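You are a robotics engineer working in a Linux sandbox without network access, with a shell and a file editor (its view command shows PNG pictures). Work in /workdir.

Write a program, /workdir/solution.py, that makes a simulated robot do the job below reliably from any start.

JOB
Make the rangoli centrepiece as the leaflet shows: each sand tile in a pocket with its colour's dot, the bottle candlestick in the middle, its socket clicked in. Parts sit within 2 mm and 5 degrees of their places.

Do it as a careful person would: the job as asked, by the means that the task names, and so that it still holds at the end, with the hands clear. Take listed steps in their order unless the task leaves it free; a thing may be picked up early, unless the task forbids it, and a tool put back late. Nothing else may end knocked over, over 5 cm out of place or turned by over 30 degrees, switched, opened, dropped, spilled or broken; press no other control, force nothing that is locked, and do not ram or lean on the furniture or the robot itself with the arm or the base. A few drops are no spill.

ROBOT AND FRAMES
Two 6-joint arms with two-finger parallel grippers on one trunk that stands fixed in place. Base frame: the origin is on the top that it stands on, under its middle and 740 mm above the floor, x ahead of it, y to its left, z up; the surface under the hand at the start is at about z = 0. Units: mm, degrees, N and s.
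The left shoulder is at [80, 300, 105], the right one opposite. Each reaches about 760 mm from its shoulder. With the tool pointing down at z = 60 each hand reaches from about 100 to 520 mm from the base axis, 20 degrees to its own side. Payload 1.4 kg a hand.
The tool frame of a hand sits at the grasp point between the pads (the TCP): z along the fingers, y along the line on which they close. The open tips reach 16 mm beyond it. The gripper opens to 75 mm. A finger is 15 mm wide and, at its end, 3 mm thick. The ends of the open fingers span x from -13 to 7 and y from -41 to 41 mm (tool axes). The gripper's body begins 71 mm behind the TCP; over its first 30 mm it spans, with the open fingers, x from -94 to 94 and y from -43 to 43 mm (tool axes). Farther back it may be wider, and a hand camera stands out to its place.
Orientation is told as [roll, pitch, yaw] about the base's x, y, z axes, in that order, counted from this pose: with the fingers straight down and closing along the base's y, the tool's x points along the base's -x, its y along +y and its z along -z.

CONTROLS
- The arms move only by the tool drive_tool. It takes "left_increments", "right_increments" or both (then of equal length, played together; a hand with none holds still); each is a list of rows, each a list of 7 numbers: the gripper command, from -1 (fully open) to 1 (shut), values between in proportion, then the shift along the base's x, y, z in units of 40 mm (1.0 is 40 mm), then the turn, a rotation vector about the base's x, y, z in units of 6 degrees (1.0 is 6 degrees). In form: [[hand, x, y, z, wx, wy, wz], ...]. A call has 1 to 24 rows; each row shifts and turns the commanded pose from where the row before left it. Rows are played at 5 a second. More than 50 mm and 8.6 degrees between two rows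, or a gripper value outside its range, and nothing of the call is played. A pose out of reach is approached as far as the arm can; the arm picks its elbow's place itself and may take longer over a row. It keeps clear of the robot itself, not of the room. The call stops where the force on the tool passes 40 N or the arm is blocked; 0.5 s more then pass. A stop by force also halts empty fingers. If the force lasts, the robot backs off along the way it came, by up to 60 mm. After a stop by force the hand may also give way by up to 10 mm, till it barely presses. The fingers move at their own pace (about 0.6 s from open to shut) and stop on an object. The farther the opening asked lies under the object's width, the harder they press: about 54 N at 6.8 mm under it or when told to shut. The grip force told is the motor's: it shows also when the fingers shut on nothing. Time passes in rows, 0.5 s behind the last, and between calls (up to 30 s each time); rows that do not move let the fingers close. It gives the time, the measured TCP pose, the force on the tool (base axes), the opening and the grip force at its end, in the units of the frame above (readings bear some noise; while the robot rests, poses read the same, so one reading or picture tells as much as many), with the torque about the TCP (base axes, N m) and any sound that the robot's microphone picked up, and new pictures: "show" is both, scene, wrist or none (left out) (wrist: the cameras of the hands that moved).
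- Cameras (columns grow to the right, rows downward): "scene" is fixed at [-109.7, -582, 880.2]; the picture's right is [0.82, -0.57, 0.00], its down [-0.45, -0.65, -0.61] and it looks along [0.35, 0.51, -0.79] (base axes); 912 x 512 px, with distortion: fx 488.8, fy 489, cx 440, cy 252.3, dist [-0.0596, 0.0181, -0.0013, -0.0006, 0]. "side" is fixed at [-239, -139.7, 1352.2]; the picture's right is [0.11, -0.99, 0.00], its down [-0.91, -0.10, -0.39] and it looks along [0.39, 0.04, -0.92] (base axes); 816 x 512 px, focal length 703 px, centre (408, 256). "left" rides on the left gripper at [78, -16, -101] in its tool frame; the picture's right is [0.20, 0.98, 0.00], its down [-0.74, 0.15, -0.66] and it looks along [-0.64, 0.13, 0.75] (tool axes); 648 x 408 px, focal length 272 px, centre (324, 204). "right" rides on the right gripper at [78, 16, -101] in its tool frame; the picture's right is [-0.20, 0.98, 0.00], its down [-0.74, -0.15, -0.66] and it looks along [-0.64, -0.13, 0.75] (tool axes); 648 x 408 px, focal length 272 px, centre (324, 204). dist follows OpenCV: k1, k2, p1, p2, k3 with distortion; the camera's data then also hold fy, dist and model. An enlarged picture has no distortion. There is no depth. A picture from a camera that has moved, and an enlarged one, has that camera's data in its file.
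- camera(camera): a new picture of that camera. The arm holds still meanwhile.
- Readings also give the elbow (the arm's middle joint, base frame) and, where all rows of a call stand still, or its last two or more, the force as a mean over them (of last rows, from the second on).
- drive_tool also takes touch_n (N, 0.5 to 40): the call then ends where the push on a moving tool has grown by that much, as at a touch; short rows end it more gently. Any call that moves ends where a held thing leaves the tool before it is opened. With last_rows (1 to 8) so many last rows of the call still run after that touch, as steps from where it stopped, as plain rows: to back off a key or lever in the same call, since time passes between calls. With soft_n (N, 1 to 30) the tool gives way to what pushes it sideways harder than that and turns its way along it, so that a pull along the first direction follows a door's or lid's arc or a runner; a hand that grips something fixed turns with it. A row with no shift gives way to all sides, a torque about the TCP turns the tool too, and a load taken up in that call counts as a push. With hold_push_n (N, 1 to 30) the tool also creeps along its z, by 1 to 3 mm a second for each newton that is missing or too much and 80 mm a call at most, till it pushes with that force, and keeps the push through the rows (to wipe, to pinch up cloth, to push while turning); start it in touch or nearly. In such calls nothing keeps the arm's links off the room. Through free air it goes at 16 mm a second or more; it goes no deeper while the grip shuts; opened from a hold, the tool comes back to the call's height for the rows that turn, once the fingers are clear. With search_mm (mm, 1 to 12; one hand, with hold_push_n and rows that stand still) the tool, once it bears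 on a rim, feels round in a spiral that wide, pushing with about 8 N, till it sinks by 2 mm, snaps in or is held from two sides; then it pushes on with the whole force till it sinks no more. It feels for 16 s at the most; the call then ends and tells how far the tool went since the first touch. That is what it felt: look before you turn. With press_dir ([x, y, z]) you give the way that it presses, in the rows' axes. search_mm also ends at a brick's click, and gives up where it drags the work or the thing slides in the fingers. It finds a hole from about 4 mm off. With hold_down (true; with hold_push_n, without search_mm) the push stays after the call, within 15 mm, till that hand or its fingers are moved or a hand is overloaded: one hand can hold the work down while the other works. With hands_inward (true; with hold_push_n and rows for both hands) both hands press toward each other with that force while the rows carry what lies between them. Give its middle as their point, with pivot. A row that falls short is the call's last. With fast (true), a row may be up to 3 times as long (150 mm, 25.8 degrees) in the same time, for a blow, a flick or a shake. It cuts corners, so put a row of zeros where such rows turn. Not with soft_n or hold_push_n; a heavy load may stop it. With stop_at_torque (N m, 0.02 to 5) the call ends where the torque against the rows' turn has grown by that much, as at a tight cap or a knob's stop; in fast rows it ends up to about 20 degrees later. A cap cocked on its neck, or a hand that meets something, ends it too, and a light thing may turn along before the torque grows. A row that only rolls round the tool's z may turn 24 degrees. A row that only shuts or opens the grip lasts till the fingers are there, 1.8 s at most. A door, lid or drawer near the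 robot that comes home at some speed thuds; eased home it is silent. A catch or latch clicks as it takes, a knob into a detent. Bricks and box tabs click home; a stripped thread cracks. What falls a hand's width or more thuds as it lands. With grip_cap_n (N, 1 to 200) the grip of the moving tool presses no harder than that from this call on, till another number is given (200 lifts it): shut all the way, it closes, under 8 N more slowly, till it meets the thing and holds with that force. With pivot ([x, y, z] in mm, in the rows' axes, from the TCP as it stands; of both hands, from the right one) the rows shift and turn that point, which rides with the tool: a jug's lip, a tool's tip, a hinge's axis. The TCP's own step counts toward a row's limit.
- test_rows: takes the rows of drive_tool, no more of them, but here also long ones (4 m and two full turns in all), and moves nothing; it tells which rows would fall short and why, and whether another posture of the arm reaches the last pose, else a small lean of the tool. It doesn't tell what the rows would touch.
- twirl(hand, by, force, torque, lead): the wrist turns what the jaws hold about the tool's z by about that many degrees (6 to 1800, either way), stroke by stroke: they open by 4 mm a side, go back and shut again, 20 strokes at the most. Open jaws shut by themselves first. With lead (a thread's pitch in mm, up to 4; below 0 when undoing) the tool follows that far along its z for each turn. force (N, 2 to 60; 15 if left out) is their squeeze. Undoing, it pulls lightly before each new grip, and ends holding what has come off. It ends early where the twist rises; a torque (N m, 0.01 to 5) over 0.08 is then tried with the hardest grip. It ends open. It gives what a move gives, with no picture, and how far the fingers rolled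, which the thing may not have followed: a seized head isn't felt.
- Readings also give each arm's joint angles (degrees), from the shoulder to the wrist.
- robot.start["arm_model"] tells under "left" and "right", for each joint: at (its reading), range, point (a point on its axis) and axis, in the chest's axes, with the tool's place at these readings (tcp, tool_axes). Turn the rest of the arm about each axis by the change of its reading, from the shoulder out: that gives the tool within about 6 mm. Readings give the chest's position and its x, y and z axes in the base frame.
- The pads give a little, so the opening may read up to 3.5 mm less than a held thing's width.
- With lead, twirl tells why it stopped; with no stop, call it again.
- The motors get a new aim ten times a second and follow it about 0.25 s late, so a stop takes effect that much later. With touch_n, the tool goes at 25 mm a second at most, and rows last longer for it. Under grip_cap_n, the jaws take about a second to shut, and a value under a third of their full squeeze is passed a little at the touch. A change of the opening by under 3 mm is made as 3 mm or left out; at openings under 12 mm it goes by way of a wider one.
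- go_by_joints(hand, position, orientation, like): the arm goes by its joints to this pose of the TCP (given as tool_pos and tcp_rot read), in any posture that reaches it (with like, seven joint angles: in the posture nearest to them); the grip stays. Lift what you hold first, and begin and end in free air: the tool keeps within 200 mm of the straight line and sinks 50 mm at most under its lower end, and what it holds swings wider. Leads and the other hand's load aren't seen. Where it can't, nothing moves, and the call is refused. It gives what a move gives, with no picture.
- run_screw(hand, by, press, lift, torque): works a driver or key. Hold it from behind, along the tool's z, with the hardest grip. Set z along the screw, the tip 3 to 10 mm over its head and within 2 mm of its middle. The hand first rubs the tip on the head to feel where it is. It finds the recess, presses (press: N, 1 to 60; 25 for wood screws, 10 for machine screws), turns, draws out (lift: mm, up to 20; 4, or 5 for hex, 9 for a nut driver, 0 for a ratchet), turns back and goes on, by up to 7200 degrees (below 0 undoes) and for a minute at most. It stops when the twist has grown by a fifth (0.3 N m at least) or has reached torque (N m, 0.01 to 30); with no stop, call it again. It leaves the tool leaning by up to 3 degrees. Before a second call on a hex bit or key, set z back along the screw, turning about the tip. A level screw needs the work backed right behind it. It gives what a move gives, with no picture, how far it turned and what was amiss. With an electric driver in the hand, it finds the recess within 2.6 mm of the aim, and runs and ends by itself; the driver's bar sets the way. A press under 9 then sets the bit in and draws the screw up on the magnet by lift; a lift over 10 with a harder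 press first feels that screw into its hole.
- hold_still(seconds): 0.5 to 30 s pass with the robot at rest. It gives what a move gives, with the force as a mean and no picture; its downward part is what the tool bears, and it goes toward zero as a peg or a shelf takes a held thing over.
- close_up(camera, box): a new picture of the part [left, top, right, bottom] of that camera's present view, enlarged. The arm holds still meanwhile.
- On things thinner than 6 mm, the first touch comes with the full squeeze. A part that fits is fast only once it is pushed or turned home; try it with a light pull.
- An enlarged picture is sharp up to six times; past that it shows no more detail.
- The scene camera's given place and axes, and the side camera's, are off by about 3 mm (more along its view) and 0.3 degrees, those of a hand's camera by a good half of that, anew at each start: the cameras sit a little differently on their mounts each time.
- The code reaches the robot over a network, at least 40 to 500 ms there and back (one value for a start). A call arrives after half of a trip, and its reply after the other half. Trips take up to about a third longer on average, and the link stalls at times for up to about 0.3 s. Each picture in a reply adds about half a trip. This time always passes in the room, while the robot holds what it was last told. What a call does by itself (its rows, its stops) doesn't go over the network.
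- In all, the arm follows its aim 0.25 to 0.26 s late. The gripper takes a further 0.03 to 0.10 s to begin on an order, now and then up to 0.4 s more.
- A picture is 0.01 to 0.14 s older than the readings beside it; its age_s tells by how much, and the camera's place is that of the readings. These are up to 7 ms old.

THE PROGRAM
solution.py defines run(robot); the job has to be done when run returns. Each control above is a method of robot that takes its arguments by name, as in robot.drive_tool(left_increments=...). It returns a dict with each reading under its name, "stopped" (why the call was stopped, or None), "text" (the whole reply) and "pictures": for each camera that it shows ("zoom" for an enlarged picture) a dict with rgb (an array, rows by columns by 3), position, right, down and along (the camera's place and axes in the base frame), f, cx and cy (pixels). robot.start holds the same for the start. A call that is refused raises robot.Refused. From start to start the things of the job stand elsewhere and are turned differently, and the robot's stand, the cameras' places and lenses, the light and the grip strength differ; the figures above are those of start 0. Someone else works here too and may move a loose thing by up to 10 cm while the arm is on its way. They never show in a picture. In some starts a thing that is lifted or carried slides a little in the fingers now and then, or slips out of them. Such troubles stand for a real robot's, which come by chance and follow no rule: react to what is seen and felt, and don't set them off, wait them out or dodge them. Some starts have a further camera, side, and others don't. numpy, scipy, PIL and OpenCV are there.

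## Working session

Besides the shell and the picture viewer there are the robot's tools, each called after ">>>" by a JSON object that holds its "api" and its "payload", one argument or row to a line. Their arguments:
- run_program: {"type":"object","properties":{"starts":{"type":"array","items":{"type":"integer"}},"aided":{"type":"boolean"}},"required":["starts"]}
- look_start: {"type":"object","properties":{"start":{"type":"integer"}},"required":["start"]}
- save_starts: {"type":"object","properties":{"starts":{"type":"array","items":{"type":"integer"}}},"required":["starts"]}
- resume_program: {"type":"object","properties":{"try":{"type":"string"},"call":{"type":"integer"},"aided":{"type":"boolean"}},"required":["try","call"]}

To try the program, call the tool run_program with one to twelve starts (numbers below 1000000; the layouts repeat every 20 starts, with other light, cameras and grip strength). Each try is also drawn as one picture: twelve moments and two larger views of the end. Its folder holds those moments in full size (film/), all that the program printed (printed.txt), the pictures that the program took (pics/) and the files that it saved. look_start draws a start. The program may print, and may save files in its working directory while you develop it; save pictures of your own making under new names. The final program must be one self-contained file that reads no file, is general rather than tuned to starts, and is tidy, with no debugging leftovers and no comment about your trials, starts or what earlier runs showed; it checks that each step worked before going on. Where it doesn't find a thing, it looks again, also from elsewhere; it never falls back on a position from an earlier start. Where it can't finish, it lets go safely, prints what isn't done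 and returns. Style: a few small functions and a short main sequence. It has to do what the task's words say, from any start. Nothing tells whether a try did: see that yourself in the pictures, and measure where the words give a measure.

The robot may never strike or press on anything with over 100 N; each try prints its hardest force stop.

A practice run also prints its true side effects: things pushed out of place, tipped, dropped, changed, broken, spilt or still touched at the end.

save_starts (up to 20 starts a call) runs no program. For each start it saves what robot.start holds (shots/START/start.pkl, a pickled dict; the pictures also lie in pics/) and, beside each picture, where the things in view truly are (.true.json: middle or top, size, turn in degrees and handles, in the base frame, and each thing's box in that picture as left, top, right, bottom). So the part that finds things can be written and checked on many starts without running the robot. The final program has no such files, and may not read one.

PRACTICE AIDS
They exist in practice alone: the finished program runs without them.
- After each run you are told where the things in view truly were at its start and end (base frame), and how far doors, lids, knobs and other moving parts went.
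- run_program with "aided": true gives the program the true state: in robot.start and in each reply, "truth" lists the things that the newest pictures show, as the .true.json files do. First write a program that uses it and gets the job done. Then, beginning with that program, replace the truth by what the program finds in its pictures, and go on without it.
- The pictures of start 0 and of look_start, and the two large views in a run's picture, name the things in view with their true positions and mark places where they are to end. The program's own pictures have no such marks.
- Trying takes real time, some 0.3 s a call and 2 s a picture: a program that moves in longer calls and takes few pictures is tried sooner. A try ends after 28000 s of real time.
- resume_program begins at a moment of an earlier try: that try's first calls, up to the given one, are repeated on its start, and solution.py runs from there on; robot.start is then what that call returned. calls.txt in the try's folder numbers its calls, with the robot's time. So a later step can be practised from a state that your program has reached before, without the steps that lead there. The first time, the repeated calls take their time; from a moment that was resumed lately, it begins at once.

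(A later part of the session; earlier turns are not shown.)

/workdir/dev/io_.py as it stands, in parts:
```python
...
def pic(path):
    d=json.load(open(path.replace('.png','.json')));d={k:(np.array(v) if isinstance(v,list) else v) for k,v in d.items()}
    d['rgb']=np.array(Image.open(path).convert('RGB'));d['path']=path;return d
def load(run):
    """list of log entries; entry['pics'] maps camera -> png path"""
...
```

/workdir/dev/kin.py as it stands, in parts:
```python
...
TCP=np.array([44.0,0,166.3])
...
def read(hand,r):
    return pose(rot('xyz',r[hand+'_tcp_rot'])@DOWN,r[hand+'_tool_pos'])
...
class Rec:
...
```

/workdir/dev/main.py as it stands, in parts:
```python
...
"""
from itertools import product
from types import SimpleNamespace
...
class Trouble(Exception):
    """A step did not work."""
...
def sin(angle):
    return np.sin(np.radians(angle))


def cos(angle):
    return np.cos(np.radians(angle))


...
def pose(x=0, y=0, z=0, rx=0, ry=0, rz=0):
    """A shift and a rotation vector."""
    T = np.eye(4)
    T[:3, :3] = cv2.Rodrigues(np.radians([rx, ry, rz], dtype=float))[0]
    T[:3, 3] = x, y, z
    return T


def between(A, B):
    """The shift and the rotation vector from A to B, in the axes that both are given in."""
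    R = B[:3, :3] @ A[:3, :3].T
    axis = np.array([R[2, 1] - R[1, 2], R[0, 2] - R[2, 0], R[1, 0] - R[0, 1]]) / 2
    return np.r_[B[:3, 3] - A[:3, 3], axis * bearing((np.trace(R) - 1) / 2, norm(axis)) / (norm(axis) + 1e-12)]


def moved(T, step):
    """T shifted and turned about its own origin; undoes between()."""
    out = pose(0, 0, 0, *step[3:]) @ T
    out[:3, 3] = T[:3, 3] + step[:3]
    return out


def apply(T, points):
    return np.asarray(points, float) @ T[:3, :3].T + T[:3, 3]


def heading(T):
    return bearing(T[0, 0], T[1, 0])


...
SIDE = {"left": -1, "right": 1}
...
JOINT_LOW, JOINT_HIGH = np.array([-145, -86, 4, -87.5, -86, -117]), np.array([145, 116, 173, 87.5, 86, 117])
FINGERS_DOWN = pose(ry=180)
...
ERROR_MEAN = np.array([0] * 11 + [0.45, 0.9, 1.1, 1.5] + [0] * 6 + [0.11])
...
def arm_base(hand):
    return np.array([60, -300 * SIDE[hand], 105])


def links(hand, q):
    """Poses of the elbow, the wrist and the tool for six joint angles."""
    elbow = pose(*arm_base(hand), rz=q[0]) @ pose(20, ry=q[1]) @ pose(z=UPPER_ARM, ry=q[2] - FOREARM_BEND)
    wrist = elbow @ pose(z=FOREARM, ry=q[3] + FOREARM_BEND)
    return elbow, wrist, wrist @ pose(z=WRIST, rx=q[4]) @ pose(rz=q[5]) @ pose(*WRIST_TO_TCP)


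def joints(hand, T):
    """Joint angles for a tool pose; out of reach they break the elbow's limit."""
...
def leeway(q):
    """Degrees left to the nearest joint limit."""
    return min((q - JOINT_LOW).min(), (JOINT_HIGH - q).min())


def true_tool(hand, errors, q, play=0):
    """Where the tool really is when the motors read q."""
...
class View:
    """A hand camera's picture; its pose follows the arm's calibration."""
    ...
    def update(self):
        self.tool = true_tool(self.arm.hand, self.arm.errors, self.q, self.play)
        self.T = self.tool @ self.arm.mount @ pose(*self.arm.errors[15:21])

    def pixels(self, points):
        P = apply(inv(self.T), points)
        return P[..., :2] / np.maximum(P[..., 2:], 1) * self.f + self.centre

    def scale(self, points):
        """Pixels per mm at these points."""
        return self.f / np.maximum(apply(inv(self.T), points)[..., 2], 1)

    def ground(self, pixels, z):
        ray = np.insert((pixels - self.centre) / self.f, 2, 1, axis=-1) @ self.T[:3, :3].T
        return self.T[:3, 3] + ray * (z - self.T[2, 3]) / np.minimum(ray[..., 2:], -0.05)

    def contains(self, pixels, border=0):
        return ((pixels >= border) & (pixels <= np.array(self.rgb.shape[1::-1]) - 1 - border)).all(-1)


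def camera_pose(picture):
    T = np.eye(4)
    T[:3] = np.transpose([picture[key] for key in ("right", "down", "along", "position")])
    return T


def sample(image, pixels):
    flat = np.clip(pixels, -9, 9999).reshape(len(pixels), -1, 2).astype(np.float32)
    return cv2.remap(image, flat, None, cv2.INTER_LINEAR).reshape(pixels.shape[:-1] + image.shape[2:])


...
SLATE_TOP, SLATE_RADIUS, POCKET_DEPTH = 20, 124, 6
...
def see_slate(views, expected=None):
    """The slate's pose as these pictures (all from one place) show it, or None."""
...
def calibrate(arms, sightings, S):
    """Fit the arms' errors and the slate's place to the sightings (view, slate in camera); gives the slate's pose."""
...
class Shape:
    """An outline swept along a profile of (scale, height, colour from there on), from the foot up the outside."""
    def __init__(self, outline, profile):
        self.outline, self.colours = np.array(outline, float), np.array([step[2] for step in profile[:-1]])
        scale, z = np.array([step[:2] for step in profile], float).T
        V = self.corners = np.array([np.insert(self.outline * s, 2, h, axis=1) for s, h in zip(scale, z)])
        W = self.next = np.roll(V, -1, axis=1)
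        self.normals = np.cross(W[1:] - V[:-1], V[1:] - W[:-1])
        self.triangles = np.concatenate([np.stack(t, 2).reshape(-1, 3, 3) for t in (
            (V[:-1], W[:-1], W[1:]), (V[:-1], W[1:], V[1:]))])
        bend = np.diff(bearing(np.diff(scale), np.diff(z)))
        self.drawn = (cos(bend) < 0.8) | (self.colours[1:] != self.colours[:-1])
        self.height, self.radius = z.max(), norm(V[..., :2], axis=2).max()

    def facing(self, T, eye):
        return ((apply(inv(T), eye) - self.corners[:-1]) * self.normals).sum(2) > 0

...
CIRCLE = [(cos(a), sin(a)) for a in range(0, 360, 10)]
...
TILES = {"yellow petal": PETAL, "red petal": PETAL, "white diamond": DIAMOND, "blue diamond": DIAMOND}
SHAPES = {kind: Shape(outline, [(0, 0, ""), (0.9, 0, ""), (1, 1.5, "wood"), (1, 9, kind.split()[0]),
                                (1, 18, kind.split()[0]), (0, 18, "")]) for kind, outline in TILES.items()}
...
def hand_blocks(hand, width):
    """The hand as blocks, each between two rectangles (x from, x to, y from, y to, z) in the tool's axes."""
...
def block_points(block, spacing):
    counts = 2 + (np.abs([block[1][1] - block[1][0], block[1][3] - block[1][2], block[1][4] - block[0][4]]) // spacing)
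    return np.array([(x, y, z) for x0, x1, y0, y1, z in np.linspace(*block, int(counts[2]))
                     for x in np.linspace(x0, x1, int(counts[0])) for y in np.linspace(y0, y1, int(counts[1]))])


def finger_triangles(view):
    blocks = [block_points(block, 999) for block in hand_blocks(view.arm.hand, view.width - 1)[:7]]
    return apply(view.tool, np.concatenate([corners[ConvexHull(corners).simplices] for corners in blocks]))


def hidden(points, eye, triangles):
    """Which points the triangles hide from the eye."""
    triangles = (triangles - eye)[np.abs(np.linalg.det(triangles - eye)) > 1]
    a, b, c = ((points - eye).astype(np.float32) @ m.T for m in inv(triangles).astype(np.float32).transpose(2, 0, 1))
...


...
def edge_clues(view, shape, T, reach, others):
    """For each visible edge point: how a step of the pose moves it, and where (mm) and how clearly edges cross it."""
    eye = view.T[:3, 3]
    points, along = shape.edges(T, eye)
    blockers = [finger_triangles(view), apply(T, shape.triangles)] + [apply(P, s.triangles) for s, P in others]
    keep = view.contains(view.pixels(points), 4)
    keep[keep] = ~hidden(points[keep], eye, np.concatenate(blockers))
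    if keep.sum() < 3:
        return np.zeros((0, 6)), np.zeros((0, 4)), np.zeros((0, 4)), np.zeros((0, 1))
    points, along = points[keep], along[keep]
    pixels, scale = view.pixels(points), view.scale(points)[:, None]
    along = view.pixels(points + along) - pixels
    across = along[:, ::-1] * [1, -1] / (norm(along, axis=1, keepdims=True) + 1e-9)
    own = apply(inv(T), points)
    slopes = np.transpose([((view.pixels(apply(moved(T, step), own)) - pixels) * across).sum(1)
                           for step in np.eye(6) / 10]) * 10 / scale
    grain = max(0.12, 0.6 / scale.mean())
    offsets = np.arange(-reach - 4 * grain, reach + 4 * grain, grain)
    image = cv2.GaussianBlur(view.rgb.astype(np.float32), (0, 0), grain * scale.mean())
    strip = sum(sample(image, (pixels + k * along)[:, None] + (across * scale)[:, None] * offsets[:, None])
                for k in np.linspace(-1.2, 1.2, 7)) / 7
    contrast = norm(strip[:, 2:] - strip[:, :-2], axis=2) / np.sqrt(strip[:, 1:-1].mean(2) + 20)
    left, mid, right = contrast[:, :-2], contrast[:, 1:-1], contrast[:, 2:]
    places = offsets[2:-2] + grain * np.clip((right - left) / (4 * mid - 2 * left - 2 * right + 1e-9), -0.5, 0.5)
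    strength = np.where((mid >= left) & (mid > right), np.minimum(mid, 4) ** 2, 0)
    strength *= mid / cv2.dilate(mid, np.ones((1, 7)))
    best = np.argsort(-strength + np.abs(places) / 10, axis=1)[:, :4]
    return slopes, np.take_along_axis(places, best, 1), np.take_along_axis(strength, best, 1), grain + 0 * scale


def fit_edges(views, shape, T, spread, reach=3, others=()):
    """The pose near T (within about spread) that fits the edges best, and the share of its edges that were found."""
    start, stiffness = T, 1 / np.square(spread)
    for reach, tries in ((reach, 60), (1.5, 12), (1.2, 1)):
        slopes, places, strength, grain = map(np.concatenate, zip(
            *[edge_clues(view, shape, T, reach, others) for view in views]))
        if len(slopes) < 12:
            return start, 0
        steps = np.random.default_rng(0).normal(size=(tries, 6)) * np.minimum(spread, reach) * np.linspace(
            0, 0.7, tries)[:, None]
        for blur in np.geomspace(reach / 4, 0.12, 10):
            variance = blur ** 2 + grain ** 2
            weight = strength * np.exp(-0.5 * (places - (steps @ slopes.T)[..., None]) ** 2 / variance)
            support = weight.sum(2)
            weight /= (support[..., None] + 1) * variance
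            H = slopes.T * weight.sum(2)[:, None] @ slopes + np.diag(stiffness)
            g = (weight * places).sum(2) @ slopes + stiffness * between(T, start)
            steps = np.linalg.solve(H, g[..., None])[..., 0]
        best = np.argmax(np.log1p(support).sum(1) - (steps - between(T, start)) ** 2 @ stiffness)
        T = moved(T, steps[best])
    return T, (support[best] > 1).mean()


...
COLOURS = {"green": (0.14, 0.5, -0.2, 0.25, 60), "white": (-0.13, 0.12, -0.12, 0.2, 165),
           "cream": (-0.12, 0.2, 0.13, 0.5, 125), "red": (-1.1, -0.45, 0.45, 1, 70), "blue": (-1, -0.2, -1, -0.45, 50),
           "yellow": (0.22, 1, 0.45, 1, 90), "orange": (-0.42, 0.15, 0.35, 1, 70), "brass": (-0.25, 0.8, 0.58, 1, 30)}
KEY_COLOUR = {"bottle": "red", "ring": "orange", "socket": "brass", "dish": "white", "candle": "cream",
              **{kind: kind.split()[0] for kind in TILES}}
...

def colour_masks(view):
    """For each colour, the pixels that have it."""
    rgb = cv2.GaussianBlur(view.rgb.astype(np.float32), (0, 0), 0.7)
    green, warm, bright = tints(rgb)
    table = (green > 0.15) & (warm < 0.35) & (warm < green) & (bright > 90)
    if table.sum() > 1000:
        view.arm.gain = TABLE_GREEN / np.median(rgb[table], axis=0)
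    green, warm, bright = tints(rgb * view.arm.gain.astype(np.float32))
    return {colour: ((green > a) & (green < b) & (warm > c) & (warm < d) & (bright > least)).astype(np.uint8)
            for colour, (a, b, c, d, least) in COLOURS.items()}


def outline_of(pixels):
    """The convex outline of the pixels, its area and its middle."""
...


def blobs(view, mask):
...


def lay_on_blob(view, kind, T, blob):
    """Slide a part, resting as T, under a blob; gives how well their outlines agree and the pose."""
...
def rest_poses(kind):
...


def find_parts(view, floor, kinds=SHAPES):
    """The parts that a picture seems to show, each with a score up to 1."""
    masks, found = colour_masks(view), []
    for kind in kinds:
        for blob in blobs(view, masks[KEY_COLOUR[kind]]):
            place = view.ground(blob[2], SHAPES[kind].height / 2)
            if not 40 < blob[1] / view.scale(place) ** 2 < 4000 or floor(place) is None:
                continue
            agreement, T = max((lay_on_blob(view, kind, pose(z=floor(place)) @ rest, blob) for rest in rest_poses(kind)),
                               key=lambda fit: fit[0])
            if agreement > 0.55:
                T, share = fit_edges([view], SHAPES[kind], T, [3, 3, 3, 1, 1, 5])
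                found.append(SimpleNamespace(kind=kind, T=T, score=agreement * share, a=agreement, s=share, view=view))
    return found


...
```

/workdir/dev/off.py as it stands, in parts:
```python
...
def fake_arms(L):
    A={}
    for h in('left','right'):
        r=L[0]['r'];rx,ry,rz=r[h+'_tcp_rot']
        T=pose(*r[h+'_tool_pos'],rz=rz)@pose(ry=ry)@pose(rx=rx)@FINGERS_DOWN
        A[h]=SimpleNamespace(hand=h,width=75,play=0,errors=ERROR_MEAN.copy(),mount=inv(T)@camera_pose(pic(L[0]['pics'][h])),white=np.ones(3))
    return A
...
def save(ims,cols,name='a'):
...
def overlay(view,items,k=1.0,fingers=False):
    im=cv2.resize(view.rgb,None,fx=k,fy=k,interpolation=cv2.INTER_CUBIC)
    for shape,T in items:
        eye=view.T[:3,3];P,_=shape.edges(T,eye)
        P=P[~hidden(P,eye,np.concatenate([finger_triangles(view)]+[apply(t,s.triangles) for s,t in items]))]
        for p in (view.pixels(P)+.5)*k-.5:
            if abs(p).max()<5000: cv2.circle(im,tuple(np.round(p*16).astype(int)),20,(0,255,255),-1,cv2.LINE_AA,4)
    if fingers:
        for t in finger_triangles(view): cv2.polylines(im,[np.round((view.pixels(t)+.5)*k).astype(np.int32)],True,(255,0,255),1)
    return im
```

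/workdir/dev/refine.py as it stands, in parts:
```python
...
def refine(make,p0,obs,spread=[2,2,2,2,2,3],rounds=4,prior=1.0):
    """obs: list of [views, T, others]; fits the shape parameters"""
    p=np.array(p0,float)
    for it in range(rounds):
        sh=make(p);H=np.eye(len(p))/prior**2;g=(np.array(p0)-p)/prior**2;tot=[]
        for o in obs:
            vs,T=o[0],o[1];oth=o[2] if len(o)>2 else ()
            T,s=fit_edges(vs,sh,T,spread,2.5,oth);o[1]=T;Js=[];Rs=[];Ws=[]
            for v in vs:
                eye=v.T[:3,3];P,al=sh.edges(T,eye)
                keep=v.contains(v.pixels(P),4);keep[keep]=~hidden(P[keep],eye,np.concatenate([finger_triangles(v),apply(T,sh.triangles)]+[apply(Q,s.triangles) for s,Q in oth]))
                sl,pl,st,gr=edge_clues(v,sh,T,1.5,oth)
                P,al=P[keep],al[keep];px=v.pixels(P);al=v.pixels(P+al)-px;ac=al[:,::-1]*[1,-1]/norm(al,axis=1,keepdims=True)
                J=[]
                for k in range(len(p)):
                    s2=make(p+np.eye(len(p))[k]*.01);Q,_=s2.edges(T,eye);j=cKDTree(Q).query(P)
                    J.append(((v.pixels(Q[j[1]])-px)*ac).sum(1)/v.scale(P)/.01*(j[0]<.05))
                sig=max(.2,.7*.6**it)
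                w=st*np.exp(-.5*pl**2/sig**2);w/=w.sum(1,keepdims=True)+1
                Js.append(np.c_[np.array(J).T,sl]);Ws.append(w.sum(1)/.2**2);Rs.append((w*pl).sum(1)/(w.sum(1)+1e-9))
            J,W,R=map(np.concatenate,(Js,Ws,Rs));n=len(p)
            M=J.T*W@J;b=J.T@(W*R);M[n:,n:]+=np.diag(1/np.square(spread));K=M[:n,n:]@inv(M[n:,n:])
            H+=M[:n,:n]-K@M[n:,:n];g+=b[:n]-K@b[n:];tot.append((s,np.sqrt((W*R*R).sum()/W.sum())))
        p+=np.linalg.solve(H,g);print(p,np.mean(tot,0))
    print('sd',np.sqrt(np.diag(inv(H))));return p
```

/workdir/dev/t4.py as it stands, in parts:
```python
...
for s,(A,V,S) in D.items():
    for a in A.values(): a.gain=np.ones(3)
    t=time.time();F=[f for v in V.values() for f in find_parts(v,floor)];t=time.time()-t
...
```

```bash
cd /workdir/dev && python3 - <<'E'
s=open('p4_find.py').read()
a=s.index('def find_parts')
s=s[:a]+'''def colour_share(view, kind, T, others=()):
    """The share of the part's coloured faces that show their colour, or None where too little of it is in sight."""
    shape, eye = SHAPES[kind], view.T[:3, 3]
    faces = shape.facing(T, eye) & np.isin(shape.colours, list(COLOURS))[:, None]
    points = apply(T, (shape.corners[:-1] + shape.corners[1:] + shape.next[:-1] + shape.next[1:])[faces] / 4)
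    weight = np.abs(((eye - points) * (shape.normals[faces] @ T[:3, :3].T)).sum(1))
    pixels = view.pixels(points)
    clear = view.contains(pixels, 3) & ~hidden(points, eye, blockers(view, [(shape, T), *others]))
    if weight[clear].sum() <= 0.5 * weight.sum():
        return None
    x, y = pixels[clear].round().astype(int).T
    return np.average([view.masks[c][v, u] for c, u, v in zip(shape.colours[faces.nonzero()[0]][clear], x, y)],
                      weights=weight[clear])


def find_parts(view, floor):
    """The parts that a picture seems to show, each with a score up to 1."""
    found = []
    for kind, shape in SHAPES.items():
        for blob in blobs(view, view.masks[KEY_COLOUR[kind]]):
            place = view.ground(blob[2], shape.height / 3)
            if not 80 < blob[1] / view.scale(place) ** 2 < 4000 or floor(place) is None:
                continue
            fits = [lay_on_blob(view, kind, pose(z=floor(place)) @ rest, blob) for rest in rest_poses(kind)]
            agreement, T = max(fits, key=lambda fit: fit[0])
            if agreement > 0.5:
                T, share = fit_edges([view], shape, T, [3, 3, 2, 1, 1, 5], 4)
                score = share * np.sqrt(agreement * (colour_share(view, kind, T) or 0))
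                found.append(SimpleNamespace(kind=kind, T=T, score=score, view=view, spot=blob[2], place=None))
    return found


def explains(part, sight):
    """Whether what was sighted is just this part again."""
    corners = apply(part.T, SHAPES[part.kind].corners.reshape(-1, 3))
    inside = cv2.pointPolygonTest(outline_of(sight.view.pixels(corners))[0], tuple(sight.spot), True)
    apart = norm((middle_of(part) - middle_of(sight))[:2])
    return apart < 22 or (inside > -2 and sight.score < 0.85)


def middle_of(part):
    return apply(part.T, [0, 0, SHAPES[part.kind].height / 2])


# ---------------------------------------------------------------- a map of heights over the table

CELL, MAP_CORNER, MAP_SIZE = 2, np.array([-200, -800]), np.array([480, 800])
MAP_POINTS = np.insert(np.moveaxis(np.indices(MAP_SIZE), 0, -1) * CELL + MAP_CORNER, 2, 0, axis=-1).astype(np.float32)
# Length and width of each tray, and its holder rings. The tall side with the label is the far one.
TRAYS = [(290, 252, []), (242, 216, [(-6, -1), (59, -59)])]
TRAY_FLOOR, TRAY_RIM, TRAY_WALL = 6, 12, 42


def cells(points):
    return tuple(np.clip(((points[..., :2] - MAP_CORNER) / CELL + 0.5).astype(int), 0, MAP_SIZE - 1).T)


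def height_map(solids):
    """Each solid is some points; it fills their outline up to the highest of them."""
    heights = np.zeros(MAP_SIZE, np.float32)
    for points in sorted(solids, key=lambda points: points[:, 2].max()):
        cv2.fillConvexPoly(heights, cv2.convexHull(np.transpose(cells(points)[::-1]).astype(np.int32)), points[:, 2].max())
    return heights


def disc(x, y, z, radius):
    return np.insert(np.array(CIRCLE) * radius + [x, y], 2, z, axis=1)


def slab(x0, x1, y0, y1, z):
    return np.array([(x, y, z) for x in (x0, x1) for y in (y0, y1)])


def ever_seen(views, colour):
    """The cells where some picture shows this colour on the table."""
    seen = np.zeros(MAP_SIZE, np.uint8)
    for view in views:
        seen |= sample(cv2.erode(view.masks[colour], None), view.pixels(MAP_POINTS))
    return seen


def find_tray(green, length, width):
    """The place of a rectangle of this size with the table's green all round it."""
    best = []
    for turn in range(-30, 31, 2):
        x, y, _ = apply(pose(rz=-turn), MAP_POINTS[:221, :221] - MAP_POINTS[110, 110]).T
        outside = np.maximum(np.abs(x) - length / 2, np.abs(y) - width / 2).T
        fit = cv2.filter2D(green.astype(np.float32), -1, np.sign(outside) * (np.abs(outside) < 10))
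        best.append((fit.max(), *MAP_POINTS.reshape(-1, 3)[fit.argmax()], turn))
    return pose(*max(best)[1:4], rz=max(best)[4])


def furniture(views):
    """Heights of the trays, the leaning leaflet and the robot's own feet, and the cells seen as bare table."""
    green = ever_seen(views, "green")
    solids = [disc(0, 0, 600, 65)] + [solid for y in (-300, 300) for solid in (
        disc(60, y, 150, 58), slab(20, 100, y - 105, y + 105, 12))]
    for length, width, holders in TRAYS:
        x, y, T = length / 2, width / 2, find_tray(green, length, width)
        solids += [apply(T, solid) for solid in [
            slab(-x, x, -y, y, TRAY_FLOOR), slab(x - 5, x, -y, y, TRAY_WALL), slab(-x, 5 - x, -y, y, TRAY_RIM),
            slab(-x, x, -y, 5 - y, TRAY_RIM), slab(-x, x, y - 5, y, TRAY_RIM), *[disc(*at, 18, 14) for at in holders]]]
    heights = height_map(solids)
    paper = cv2.morphologyEx(ever_seen(views, "white") & ~green & (heights == 0) & (MAP_POINTS[..., 0] > 400),
                             cv2.MORPH_OPEN, np.ones((15, 35)))
    return np.maximum(heights, np.minimum(np.maximum.accumulate(paper).cumsum(0) * CELL * 2.1, 300)), green


class Room:
    """The heights with three ever wider margins round them."""

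    def __init__(self, heights):
        self.layers = [cv2.dilate(heights.astype(np.float32), cv2.getStructuringElement(cv2.MORPH_ELLIPSE, (n, n))) + up
                       for n, up in ((3, 0.5), (9, 7), (17, 15))]

    def crowding(self, points):
        """How many of the points strike something, and a price for coming near."""
        at = cells(points)
        hits, near, close_by = ((points[:, 2] < layer[at]).sum() for layer in self.layers)
        return hits, 3 * np.sqrt(hits) + np.sqrt(near) + 0.3 * np.sqrt(close_by)
'''
s=s.replace('''def colour_masks(view):''','''def colour_masks(view):''')
open('p4_find.py','w').write(s)

s=open('p3_parts.py').read()
s=s.replace('''def finger_triangles(view):
    blocks = [block_points(block, 999) for block in hand_blocks(view.arm.hand, view.width - 1)[:7]]
    return apply(view.tool, np.concatenate([corners[ConvexHull(corners).simplices] for corners in blocks]))
''','''@cache
def hand_points(hand, width):
    return np.vstack([block_points(block, 12) for block in hand_blocks(hand, width)])


@cache
def finger_triangles(hand, width):
    blocks = [block_points(block, 999) for block in hand_blocks(hand, width)[:7]]
    return np.concatenate([corners[ConvexHull(corners).simplices] for corners in blocks])


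def blockers(view, solids):
    """Triangles of the camera's own fingers and of the solids (shape, pose)."""
    fingers = apply(view.tool, finger_triangles(view.arm.hand, round(view.width - 0.5)))
    return np.concatenate([fingers] + [apply(T, shape.triangles) for shape, T in solids])
''')
s=s.replace('''    blockers = [finger_triangles(view), apply(T, shape.triangles)] + [apply(P, s.triangles) for s, P in others]
''','')
s=s.replace("np.concatenate(blockers))","blockers(view, [(shape, T), *others]))")
s=s.replace("(support[best] > 1).mean()","(support[best] > 1.5).mean()")
open('p3_parts.py','w').write(s)

s=open('p1_geom.py').read()
s=s.replace("from itertools import product","from functools import cache, cached_property\nfrom itertools import product")
open('p1_geom.py','w').write(s)
s=open('p2_vis.py').read()
s=s.replace('''    def pixels(self, points):''','''    @cached_property
    def masks(self):
        return colour_masks(self)

    def pixels(self, points):''')
open('p2_vis.py','w').write(s)
s=open('off.py').read()
s=s.replace("np.concatenate([finger_triangles(view)]+[apply(t,s.triangles) for s,t in items])","blockers(view,items)").replace("in finger_triangles(view)","in blockers(view,[])").replace("white=np.ones(3)","gain=np.ones(3)")
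open('off.py','w').write(s)
s=open('refine.py').read()
s=s.replace("np.concatenate([finger_triangles(v),apply(T,sh.triangles)]+[apply(Q,s.triangles) for s,Q in oth])","blockers(v,[(sh,T),*oth])")
open('refine.py','w').write(s)
E
cat > p5_arm.py <<'E'


# ---------------------------------------------------------------- driving an arm

class Arm:
    """One arm with its gripper and camera. Poses given to it are true ones; its readings are off by its errors."""

    def __init__(self, robot, hand):
        self.robot, self.hand, self.errors, self.gain = robot, hand, ERROR_MEAN.copy(), np.ones(3)
        self.opening, self.play, self.q, self.load = 75, 0, None, None
        self.note(robot.start)
        self.mount = inv(self.reading) @ camera_pose(robot.start["pictures"][hand])
        self.rest = np.array([-45 * SIDE[hand], -55, 115, 80, 0, 0])

    def note(self, reply):
        roll, pitch, yaw = reply[self.hand + "_tcp_rot"]
        self.reading = pose(*reply[self.hand + "_tool_pos"], rz=yaw) @ pose(ry=pitch) @ pose(rx=roll) @ FINGERS_DOWN
        before, self.q = self.q, joints(self.hand, self.reading)
        if before is not None:
            self.play = np.clip(self.play - (self.q[0] - before[0]) / self.errors[21], -1, 1)
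        self.reply, self.width = reply, reply[self.hand + "_width"]

    def tool_at(self, q):
        return true_tool(self.hand, self.errors, q, self.play)

    @property
    def tool(self):
        return self.tool_at(self.q)

    def angles(self, T, rounds=3):
        """Motor angles that bring the tool to T."""
        q = joints(self.hand, T)
        for _ in range(rounds if leeway(q) > -8 else 0):
            q = joints(self.hand, links(self.hand, q)[2] @ inv(self.tool_at(q)) @ T)
        return q

    def body(self):
        """Points of the hand and of what it holds, in the tool's axes."""
        if self.load is None:
            return hand_points(self.hand, round(self.opening))
        return np.vstack([hand_points(self.hand, round(self.width)), apply(self.load.held, SHAPES[self.load.kind].skin)])

    def drive(self, aims, rest=1, **options):
        """Pass through these motor poses."""
        steps = [between(a, b) / [40, 40, 40, 6, 6, 6] for a, b in zip([self.reading] + aims, aims)]
        rows = [[1 - self.opening / 37.5, *map(float, step)] for step in steps + [np.zeros(6)] * rest]
        for first in range(0, len(rows), 24):
            self.note(self.robot.drive_tool(**{self.hand + "_increments": rows[first:first + 24]}, **options))
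            if self.reply["stopped"]:
                raise Trouble(f"the {self.hand} arm was stopped: {self.reply['stopped']}")

    def shift(self, step, pace=12, **options):
        count = int(max(norm(step[:3]) / pace, norm(step[3:]) / 4)) + 1
        self.drive([moved(self.reading, np.array(step) * (k + 1) / count) for k in range(count)], **options)

    def way_to(self, T):
        return between(self.reading, links(self.hand, self.angles(T))[2])

    def settle(self, T, within=1.0):
        """Go straight to T and take up what the soft joints leave over."""
        for attempt in range(6):
            step = self.way_to(T)
            if max(norm(step[:3]), norm(step[3:])) < within:
                return
            self.shift(step * (1 if attempt == 0 or norm(step[:3]) > 3 else 0.7))
        if norm(self.way_to(T)[:3]) > 4:
            raise Trouble(f"the {self.hand} arm does not get to its place")

    def swing(self, corners):
        """Go by the joints through these motor angles."""
        legs = [waypoints(self.hand, a, b, 28, 7.5) for a, b in zip([self.q] + corners, corners)]
        self.drive([links(self.hand, q)[2] for leg in legs for q in leg])

    def grip(self, opening):
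        self.opening = min(opening, 75)
        self.drive([], rest=2)

    def look(self, points=None):
        """A picture, enlarged round the points if any are given."""
        if points is None:
            return View(self, self.robot.camera(camera=self.hand)["pictures"][self.hand])
        lens = self.robot.start["pictures"][self.hand]
        size = np.array(lens["rgb"].shape[1::-1])
        P = apply(inv(self.tool @ self.mount @ pose(*self.errors[15:21])), points)
        pixels = np.clip(P[:, :2] / np.maximum(P[:, 2:], 1) * lens["f"] + [lens["cx"], lens["cy"]], 0, size)
        half = size / 2 * np.clip(((np.ptp(pixels, axis=0) + 24) / size).max(), 0.2, 0.95)
        middle = np.clip((pixels.min(0) + pixels.max(0)) / 2, half, size - half)
        box = np.r_[middle - half, middle + half].tolist()
        return View(self, self.robot.close_up(camera=self.hand, box=box)["pictures"]["zoom"])


def waypoints(hand, a, b, mm, degrees):
    """Joint angles from a to b, at most so far apart at the tool."""
    probes = [links(hand, q)[2] for q in np.linspace(a, b, 8)]
    steps = np.array([between(A, B) for A, B in zip(probes, probes[1:])]) * 7
    count = int(max(norm(steps[:, :3], axis=1).max() / mm, norm(steps[:, 3:], axis=1).max() / degrees)) + 1
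    return np.linspace(a, b, count + 1)[1:]


def route(arm, goal, room):
    """Motor angles to pass on a short, clear way to the goal; the shoulder lifts the hand over what stands between."""
    body = arm.body()
    allowed = max(room.crowding(apply(arm.tool_at(q), body))[0] for q in (arm.q, goal))

    @cache
    def price(a, b):
        steps = waypoints(arm.hand, a, b, 10, 4)
        hits, near = np.transpose([room.crowding(apply(arm.tool_at(q), body)) for q in steps])
        return len(steps) + 5 * near.sum() + 1000 * hits.sum() if hits.max() <= allowed else np.inf

    def lifted(q, lift, fold):
        return tuple(np.r_[q[0], np.maximum(q[1:] + fold * (arm.rest - q)[1:] - [lift, 0, 0, 0, 0], JOINT_LOW[1:])])

    best, least = None, np.inf
    for fold in (0, 0.3, 0.7):
        for up, down in sorted(product((0, 3, 6, 10, 16, 24, 34), repeat=2), key=sum):
            way = [tuple(arm.q), lifted(arm.q, up, fold), lifted(goal, down, fold), tuple(goal)]
            cost = price(*way[:2]) + price(*way[2:])
            if cost + len(waypoints(arm.hand, *way[1:3], 10, 4)) < least and cost + price(*way[1:3]) < least:
                best, least = way, cost + price(*way[1:3])
        if least < 1000:
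            break
    if best is None:
        raise Trouble(f"there is no clear way for the {arm.hand} arm")
    return [np.array(q) for q in dict.fromkeys(best)][1:]


def viewpoint(arm, target, room, rng):
    """Motor angles of some clear pose whose camera looks at the target, from near and from above if it can."""
    for far in np.linspace(0, 1, 1500):
        distance = rng.uniform(200, 280 + 450 * far)
        spot = arm.mount[:3, 3] + distance * np.array([-sin(17), 0, cos(17)])
        lean = pose(0, 0, 0, *rng.normal(size=2) * (12 + 25 * far))
        q = arm.angles(pose(*target) @ lean @ pose(rz=rng.uniform(0, 360)) @ FINGERS_DOWN @ pose(*-spot), 1)
        if leeway(q) > 4 and room.crowding(apply(arm.tool_at(q) , arm.body()) - [0, 0, 10])[1] == 0:
            return q
    raise Trouble(f"the {arm.hand} camera cannot be brought to see there")
E
cat > p6_plan.py <<'E'


# ---------------------------------------------------------------- choosing how to move a part

STANDOFF, LIFT = pose(z=-35), 18


def grasp(width, x, height, turn, pitch, depth=11.5):
    """The tool's pose in the part's axes; the pads meet the part at this height, so far beyond the TCP."""
    T = pose(x, 0, height + 3 * abs(sin(pitch)), rz=turn) @ pose(ry=-pitch) @ FINGERS_DOWN @ pose(-1, 0, -depth)
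    return SimpleNamespace(T=T, width=width, price=abs(pitch) / 20 + (0.5 if turn % 180 else 0))


PITCHES = (-20, -10, 0, 10, 20, 28, 35)
GRASPS = {"petal": [grasp(30, 6, 13, turn, pitch) for turn in (0, 180) for pitch in PITCHES],
          "diamond": [grasp(width, 0, 13, turn, pitch) for width, turn in ((24, 0), (20.6, 31), (20.6, -31))
                      for pitch in PITCHES],
          **{kind: [grasp(width, 0, height, 0, pitch, depth) for pitch in PITCHES] for kind, width, height, depth in [
              ("bottle", 27, 134, 4), ("ring", 46, 7.5, 11.5), ("socket", 26, 27, 9), ("dish", 55, 7.5, 11.5),
              ("candle", 20, 45, 7)]}}
# The turns about its upright axis under which a part looks the same.
ALIKE = {"petal": [0], "diamond": [0, 180], **{kind: range(0, 360, 15) for kind in SHAPES if kind not in TILES}}


def holds(arm, kind, T, room, rise, among=None):
    """For each grasp that works on a part at T and above it: its least price, and the part's pose turned to suit."""
    form, found = kind.split()[-1], {}
    for (index, way), turn in product(enumerate(GRASPS[form]), ALIKE[form]):
        if among is not None and index not in among:
            continue
        tool = T @ pose(rz=turn) @ way.T
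        if leeway(joints(arm.hand, tool)) < -2:
            continue
        poses = tool, tool @ STANDOFF, pose(z=rise) @ tool
        spare = min(leeway(arm.angles(P, 1)) for P in poses)
        body = hand_points(arm.hand, round(min(way.width + 14, 75)))
        hits, near = room.crowding(np.vstack([apply(P, body) for P in poses])) if spare > 2 else (1, 0)
        price = way.price + near / 2 + 6 / max(spare, 2) + abs(joints(arm.hand, tool)[5]) / 200
        if hits == 0 and price < found.get(index, (np.inf,))[0]:
            found[index] = price, T @ pose(rz=turn)
    return found


def moves(arm, part, takes, place, sets):
    """The ways to bring a part to a place with one grasp."""
    return [SimpleNamespace(price=takes[k][0] + sets[k][0], arm=arm, part=part, place=place, start=takes[k][1],
                            goal=sets[k][1], grasp=GRASPS[part.kind.split()[-1]][k]) for k in takes.keys() & sets.keys()]
E
cat > p7_job.py <<'E'


# ---------------------------------------------------------------- the bench: what is known, and looking for it

# Swing, shoulder, elbow, wrist turn and roll of the right arm for a first look over the table.
SURVEY = [(-45, -15, 60, -20, 90), (-10, -30, 90, -20, 90), (25, -15, 60, -20, 90), (60, -10, 60, -20, 90),
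          (50, -20, 100, 0, 0), (60, -5, 70, 20, -90), (25, -35, 90, 20, -90), (-10, -5, 70, 20, -90),
          (-45, -30, 90, 20, -90), (-20, -25, 100, 0, 0)]
# Each part of the candlestick: its foot's height over the slate's top, and how far it slides down to get there.
STACK = {"bottle": (-6, 6), "ring": (104, 40), "socket": (130, 14), "dish": (147, 21), "candle": (148, 20)}
SLATE = Shape(CIRCLE, [(0, -20, ""), (SLATE_RADIUS, -20, ""), (SLATE_RADIUS, 0, ""), (0, 0, "")])


class Bench:
    """The arms, the slate with its places, the furniture and the parts."""

    def __init__(self, robot):
        self.arms, self.rng = [Arm(robot, hand) for hand in SIDE], np.random.default_rng(1)
        self.slate, self.places, self.parts = None, [], []
        self.fixed = np.maximum(165, np.minimum(2.1 * (MAP_POINTS[..., 0] - 465), 300))

    def solids(self, without=()):
        return [(SHAPES[part.kind], part.T) for part in self.parts if not any(part is other for other in without)]

    def heights(self, without=()):
        solids = self.solids(without) + [(SLATE, self.slate)] * (self.slate is not None)
        return np.maximum(self.fixed, height_map([apply(T, np.vstack(rings)) for shape, T in solids
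                                                  for rings in zip(shape.corners, shape.corners[1:])]))

    def floor(self, point):
        """The height of what a part would stand on there; None off the work area."""
        if norm(point[:2] - self.slate[:2, 3]) < SLATE_RADIUS:
            return SLATE_TOP
        height = np.median(self.fixed[cells(point + disc(0, 0, 0, 12))])
        return height if height < 30 and 60 < point[0] < 640 and abs(point[1]) < 720 else None

    def travel(self, arm, goal):
        """Take one arm to these motor angles, with the other one out of the way."""
        room = Room(self.heights())
        for other in self.arms:
            if other is not arm and np.abs(other.q - other.rest).max() > 5:
                other.swing(route(other, other.rest, room))
        arm.swing(route(arm, goal, room))

    def look_at(self, arm, target, points=None):
        self.travel(arm, viewpoint(arm, target, Room(self.heights()), self.rng))
        return arm.look(points)

    def survey(self):
        for arm in self.arms:
            side = SIDE[arm.hand]
            for swing, shoulder, elbow, turn, roll in SURVEY:
                self.travel(arm, np.array([side * swing, shoulder, elbow, 84, side * turn, side * roll]))
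                yield arm.look()

    def explore(self):
        """Calibrate on the slate, first from high up and then from nearer, and map the table."""
        for arm in self.arms:
            arm.swing([np.r_[arm.q[0], -15, arm.q[2:]], arm.rest])
        views, sightings, known = list(self.survey()), [], 0
        for wanted in (4, 5):
            for arm in self.arms:
                for _ in range(wanted):
                    sightings += self.sight_slate(views[known:])
                    known = len(views)
                    if self.slate is None:
                        raise Trouble("the slate was not found")
                    views.append(self.look_at(arm, self.slate[:3, 3], apply(self.slate, disc(0, 0, 0, SLATE_RADIUS))))
            self.slate = calibrate(self.arms, sightings, self.slate)
            for view in views:
                view.update()
            (self.fixed, self.green), self.parts = furniture(views), []
            self.places = self.read_places([view for view, _ in sightings])
            self.take_stock(views)
            log('cal', len(sightings), F(between(np.eye(4), self.slate)), F(np.abs([between(self.slate, v.T @ x) for v, x in sightings]).max(0)))
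        log('parts', [(p.kind, F(p.T[:3, 3], 0), round(heading(p.T)), round(p.score, 2)) for p in self.parts])

    def sight_slate(self, views):
        sightings = []
        for view in views:
            S = see_slate([view], self.slate)
            if S is not None:
                self.slate = pose(*S[:2, 3], SLATE_TOP, rz=heading(S)) if self.slate is None else self.slate
                sightings.append((view, inv(view.T) @ S))
        return sightings

    def read_places(self, views):
        """The pockets, each for the colour that its dot shows, and the places of the candlestick's parts."""
        places = []
        for form, colours, first, radius, dot in [("petal", ("yellow", "red"), 0, 70, 74),
                                                  ("diamond", ("white", "blue"), 30, 95, 95)]:
            turns = range(first, 360, 60)
            dots = apply(self.slate, [(dot * cos(turn), dot * sin(turn), -POCKET_DEPTH) for turn in turns])
            votes = [sum(sample(view.masks[colour], view.pixels(dots)).astype(int) for view in views) for colour in colours]
            places += [SimpleNamespace(kind=f"{colours[choice]} {form}", T=pose(rz=turn) @ pose(radius, 0, -POCKET_DEPTH),
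                                       slide=POCKET_DEPTH) for turn, choice in zip(turns, np.argmax(votes, 0))]
        return places + [SimpleNamespace(kind=kind, T=pose(z=z), slide=slide) for kind, (z, slide) in STACK.items()]

    def missing(self, kind):
        return sum(place.kind == kind for place in self.places) - sum(part.kind == kind for part in self.parts)

    def take_stock(self, views):
        """Forget the loose parts that are gone from where they were, and add those that are newly seen."""
        for part in [part for part in self.parts if part.place is None]:
            shares = [colour_share(view, part.kind, part.T, self.solids([part])) for view in views
                      if view.scale(part.T[:3, 3]) > 1]
            if max((share for share in shares if share is not None), default=1) < 0.15:
                log('gone', part.kind, F(part.T[:3, 3], 0))
                self.forget(part)
        sights = [sight for view in views for sight in find_parts(view, self.floor) if sight.score > 0.6]
        for sight in sorted(sights, key=lambda sight: -sight.score - 0.2 * (sight.kind == "bottle")):
            if self.missing(sight.kind) > 0 and not any(explains(part, sight) for part in self.parts):
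                self.parts.append(sight)

    def forget(self, part):
        self.parts = [other for other in self.parts if other is not part]
        self.last_seen = part.T[:3, 3]

    def search(self):
        """Look round till no part is missing: near where one was lost, then where the table was hidden, then all over."""
        unseen = MAP_POINTS[(cv2.dilate(self.green, None) == 0) & (self.heights() == 0) & (
            np.hypot(MAP_POINTS[..., 0] - 330, MAP_POINTS[..., 1] / 2.4) < 290)]
        for attempt in range(24):
            lost = [kind for kind in SHAPES if self.missing(kind) > 0]
            if not lost:
                return
            log('search', lost)
            if attempt == 10:
                self.take_stock(list(self.survey()))
                continue
            near = getattr(self, "last_seen", None) is not None and attempt < 6
            target = self.last_seen + self.rng.normal(size=3) * 15 * attempt if near else self.rng.choice(unseen)
            arm = min(self.arms, key=lambda arm: norm(target - arm_base(arm.hand)))
            self.take_stock([self.look_at(arm, np.r_[target[:2], 10])])
        raise Trouble("not found: " + ", ".join(lost))

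    def free_spots(self):
        """Level places on the table or a tray with room for any part."""
        heights = self.heights()
        reach = cv2.getStructuringElement(cv2.MORPH_ELLIPSE, (41, 41))
        level = (cv2.dilate(heights, reach) == cv2.erode(heights, reach)) & (
            (heights == TRAY_FLOOR) | (cv2.erode(self.green, reach) > 0))
        return np.c_[MAP_POINTS[level][:, :2], heights[level]][::23]

    def plan(self, places):
        """The best next move toward filling one of these places: straight there, or to a spot for a new grasp."""
        room, stack = Room(self.heights()), [part for part in self.parts if part.place and part.kind in STACK]
        room = Room(self.heights(stack)) if stack else room
        sets = [(arm, place, holds(arm, place.kind, self.slate @ place.T, room, place.slide + 10))
                for place in places for arm in self.arms]
        takes = []
        for part in self.parts:
            if part.place is None and any(place.kind == part.kind for place in places):
                around = Room(self.heights([part]))
                takes += [(arm, part, holds(arm, part.kind, part.T, around, LIFT)) for arm in self.arms]
        direct = [move for (arm, part, take), (other, place, set_) in product(takes, sets)
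                  if arm is other and part.kind == place.kind for move in moves(arm, part, take, place, set_)]
        options = direct or self.detours([take for take in takes if take[2]], [set_ for set_ in sets if set_[2]])
        if not options:
            raise Trouble(f"no arm can bring a {places[0].kind} to its place")
        return min(options, key=lambda move: move.price + self.rng.uniform(0, 0.5))

    def detours(self, takes, sets):
        """Moves to a free spot from which one arm or the other can bring the part home."""
        pairs = [(take, set_) for take, set_ in product(takes, sets) if take[1].kind == set_[1].kind]
        room, spots, options = Room(self.heights()), self.free_spots(), []
        for _ in range(1500 * bool(pairs)):
            (arm, part, take), (other, place, set_) = pairs[self.rng.integers(len(pairs))]
            ways = norm(spots - part.T[:3, 3], axis=1) + norm(spots - (self.slate @ place.T)[:3, 3], axis=1)
            pick = min(self.rng.integers(len(spots), size=8), key=lambda k: ways[k])
            T = pose(*spots[pick], rz=self.rng.uniform(0, 360))
            first = moves(arm, part, take, None, holds(arm, part.kind, T, room, LIFT, take))
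            then = first and moves(other, part, holds(other, part.kind, T, room, LIFT, set_), place, set_)
            if then:
                options.append(min(first, key=lambda move: move.price))
                options[-1].price += min(move.price for move in then) + ways[pick] / 100
            if len(options) > 25:
                break
        return options


# ---------------------------------------------------------------- moving a part

def corners_of(kind, T):
    return apply(T, SHAPES[kind].skin)


def pick_up(bench, move):
    """Measure the part from close by, grip it and lift it."""
    arm, part, way = move.arm, move.part, move.grasp
    arm.opening = min(way.width + 14, 75)
    bench.travel(arm, arm.angles(move.start @ way.T @ STANDOFF))
    wide = arm.look()
    bench.take_stock([wide])
    others = bench.solids([part])
    T, share = fit_edges([wide], SHAPES[part.kind], move.start, [4, 4, 3, 1, 1, 4], 6, others)
    if share > 0.4:
        T, share = fit_edges([arm.look(corners_of(part.kind, T))], SHAPES[part.kind], T, [2, 2, 2, 1.5, 1.5, 3], 3, others)
    log(' at', F(between(move.start, T)), round(share, 2))
    if share < 0.65:
        bench.forget(part)
        bench.take_stock([wide])
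        raise Trouble(f"the {part.kind} is not where it was")
    part.T = T
    arm.settle(T @ way.T @ pose(z=-14), 1.5)
    arm.settle(T @ way.T, 0.8)
    log(' grasp', F(between(T @ way.T, arm.tool)))
    arm.grip(0)
    bench.forget(part)
    log(' width', arm.width)
    if not -5 < arm.width - way.width < 2:
        raise Trouble(f"the fingers missed the {part.kind}")
    arm.load, part.held = part, inv(arm.tool) @ T
    arm.shift([0, 0, LIFT, 0, 0, 0], 6)


def measure_load(bench, arm, others=()):
    """Find anew how the part sits in the fingers."""
    part = arm.load
    view = arm.look(corners_of(part.kind, arm.tool @ part.held))
    fits = [fit_edges([view], SHAPES[part.kind], view.tool @ part.held, [2, 2, 2, 2, 2, 3], 3, others)]
    if fits[0][1] < 0.85:
        fits.append(fit_edges([view], SHAPES[part.kind], view.tool @ part.held, [6, 6, 6, 10, 10, 10], 9, others))
    T, share = max(fits, key=lambda fit: fit[1])
    log(' held', F(between(view.tool @ part.held, T)), round(share, 2))
    if share < 0.5:
        raise Trouble(f"the {part.kind} cannot be made out in the fingers")
    part.held = inv(view.tool) @ T


def measure_slate(bench, arm, kind):
    """The slate's pose as this camera has it now; high above the slate, the bottle on it serves as the mark."""
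    if kind in STACK and kind != "bottle":
        T = bench.slate @ pose(z=STACK["bottle"][0])
        others = [(SHAPES[part.kind], part.T) for part in bench.parts if part.place and part.kind in list(STACK)[1:]]
        others += [(SHAPES[arm.load.kind], arm.tool @ arm.load.held)] if arm.load else []
        B, share = fit_edges([arm.look(apply(T, [(x, y, z) for x in (-27, 27) for y in (-27, 27) for z in (55, 150)]))],
                             SHAPES["bottle"], T, [4, 4, 3, 0.7, 0.7, 0.1], 6, others)
        log(' bottle', F(between(T, B)), round(share, 2))
        S = B @ inv(T) @ bench.slate if share > 0.5 else None
    else:
        S = see_slate([arm.look()], bench.slate)
    if S is None:
        raise Trouble("the slate cannot be made out")
    log(' slate', F(between(bench.slate, S)))
    return S


def set_in(bench, move):
    """Bring the held part over its place, line it up and press it home; gives the part's pose."""
    arm, part, place = move.arm, move.part, move.place
    above = pose(z=place.slide + 8)
    bench.travel(arm, arm.angles(above @ move.goal @ inv(part.held)))
    for _ in range(3):
        goal = measure_slate(bench, arm, part.kind) @ inv(bench.slate) @ move.goal
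        measure_load(bench, arm)
        arm.settle(above @ goal @ inv(part.held), 1.5)
        arm.settle(pose(z=place.slide + 3) @ goal @ inv(part.held), 0.6)
        log(' over', F(between(goal, arm.tool @ part.held)))
        gap = between(goal, arm.tool @ part.held)[2]
        arm.shift([0, 0, -gap - 5, 0, 0, 0], 3, rest=2)
        if part.kind == "socket":
            arm.drive([], rest=12, hold_push_n=30, press_dir=[0, 0, -1])
            log(arm.reply["text"][-400:])
        off = between(goal, arm.tool @ part.held)
        log(' down', F(off), arm.reply[arm.hand + '_force'])
        if off[2] < 2:
            arm.shift([0, 0, 3, 0, 0, 0])
            return goal
        arm.settle(above @ goal @ inv(part.held), 2)
    raise Trouble(f"the {part.kind} does not go into its place")


def set_aside(bench, move):
    """Stand the held part on a free spot; gives its pose."""
    arm, part = move.arm, move.part
    bench.travel(arm, arm.angles(pose(z=LIFT) @ move.goal @ inv(part.held)))
    measure_load(bench, arm)
    arm.settle(pose(z=6) @ move.goal @ inv(part.held), 1.5)
    arm.shift([0, 0, -11, 0, 0, 0], 3, rest=2)
    log(' aside', F(between(move.goal, arm.tool @ part.held)), arm.reply[arm.hand + '_force'])
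    return arm.tool @ part.held


def let_go(arm, width):
    arm.grip(width + 14)
    arm.load = None
    arm.shift(np.r_[arm.tool[:3, :3] @ STANDOFF[:3, 3], 0, 0, 0])


def carry_out(bench, move):
    arm, part = move.arm, move.part
    log('MOVE', part.kind, arm.hand, F(move.start[:3, 3], 0), '->', 'home' if move.place else 'aside', F(move.goal[:3, 3], 0), round(move.price, 1), F(arm.angles(move.start @ move.grasp.T), 0), F(arm.angles(move.goal @ move.grasp.T), 0))
    pick_up(bench, move)
    part.T = (set_in if move.place else set_aside)(bench, move)
    bench.parts.append(part)
    let_go(arm, move.grasp.width)
    T, share = fit_edges([arm.look(corners_of(part.kind, part.T))], SHAPES[part.kind], part.T, [2, 2, 2, 2, 2, 2], 3,
                         bench.solids([part]) + [(SLATE, bench.slate)])
    log(' after', F(between(part.T, T)), round(share, 2))
    if move.place:
        part.place, part.T = move.place, move.goal


def fill(bench, forms):
    """Bring parts of this form to all their places."""
    troubles = 0
    while places := [place for place in bench.places if place.kind.endswith(forms)
                     and not any(part.place is place for part in bench.parts)]:
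        try:
            bench.search()
            carry_out(bench, bench.plan(places))
        except Trouble as trouble:
            print(trouble)
            troubles += 1
            if troubles > 3:
                raise
            for arm in bench.arms:
                if arm.opening == 0:
                    let_go(arm, 61)


def run(robot):
    bench = Bench(robot)
    try:
        bench.explore()
        for form in ("petal", "diamond", *STACK):
            fill(bench, form)
    except Trouble as trouble:
        print("Not finished:", trouble)
    for arm in bench.arms:
        bench.travel(arm, arm.rest)
E
cat > p9_dev.py <<'E'


def F(a, n=2):
    return np.round(a, n).tolist() if n else np.round(a).astype(int).tolist()


REC = [None]


def log(*a):
    print(f'[{REC[0].n}]' if REC[0] else '', *a)
E
python3 - <<'E'
s=open('/workdir/dev/p3_parts.py').read()
s=s.replace('''        self.height, self.radius = z.max(), norm(V[..., :2], axis=2).max()
''','''        self.height, self.skin = z.max(), np.vstack([V, (V + W) / 2])[:, ::1 + len(outline) // 12].reshape(-1, 3)
''')
open('/workdir/dev/p3_parts.py','w').write(s)
E
cat > ../solution.py <<'E'
import os,sys
os.environ['OMP_NUM_THREADS']=os.environ['OPENBLAS_NUM_THREADS']='1'
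sys.path.insert(0,'/workdir/dev')
import main,time,pickle
from kin import Rec
def run(robot):
    main.REC[0]=robot=Rec(robot)
    bench=main.Bench(robot)
    bench.explore()
    bench.search()
    print([(p.kind,main.F(p.T[:3,3],0)) for p in bench.parts],[p.kind for p in bench.places],time.process_time())
    for a in bench.arms: a.robot=None
    for p in bench.parts: p.view=None
    pickle.dump(bench,open('bench.pkl','wb'))
E
python3 - <<'E'
from off import *
import pickle,time
D=pickle.load(open('surv.pkl','rb'));A,V,S=D[1]
for a in A.values(): a.gain=np.ones(3)
t=time.time();H,g=furniture(list(V.values()));print(time.time()-t)
L=load('007_start1');st=dict(L[0]['r']);st['pictures']={k:pic(v) for k,v in L[0]['pics'].items()}
b=Bench(SimpleNamespace(start=st));room=Room(b.heights())
for arm in b.arms:
    side=SIDE[arm.hand];arm.q=arm.rest
    for s in SURVEY:
        q=np.array([side*s[0],s[1],s[2],84,side*s[3],side*s[4]]);t=time.time();r=route(arm,q,room);arm.q=q
        print(s,room.crowding(apply(arm.tool_at(q),arm.body())),len(r),round(time.time()-t,2))
    t=time.time();print(viewpoint(arm,S[:3,3],room,b.rng),time.time()-t)
b.slate=S;b.fixed,b.green=H,g;b.places=b.read_places(list(V.values()));t=time.time();b.take_stock(list(V.values()));print(time.time()-t)
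print([(p.kind,F(p.T[:3,3],0),round(p.score,2)) for p in b.parts],[p.kind for p in b.places])
t=time.time();m=b.plan(b.places[:6]);print(m.part.kind,m.place,m.price,time.time()-t)
save([np.dstack([np.clip(b.heights()*5,0,255),g*80,0*g]).astype(np.uint8)[::-1,::-1]],1)
E
```

```text
Traceback (most recent call last):
  File "<stdin>", line 5, in <module>
  File "/workdir/dev/main.py", line 586, in furniture
    heights = height_map(solids)
  File "/workdir/dev/main.py", line 545, in height_map
    cv2.fillConvexPoly(heights, cv2.convexHull(np.transpose(cells(points)[::-1]).astype(np.int32)), points[:, 2].max())
    ~~~~~~~~~~~~~~~~~~^^^^^^^^^^^^^^^^^^^^^^^^^^^^^^^^^^^^^^^^^^^^^^^^^^^^^^^^^^^^^^^^^^^^^^^^^^^^^^^^^^^^^^^^^^^^^^^^^
cv2.error: OpenCV(4.12.0) :-1: error: (-5:Bad argument) in function 'fillConvexPoly'
> Overload resolution failed:
>  - Scalar value for argument 'color' is not numeric
>  - Scalar value for argument 'color' is not numeric
```

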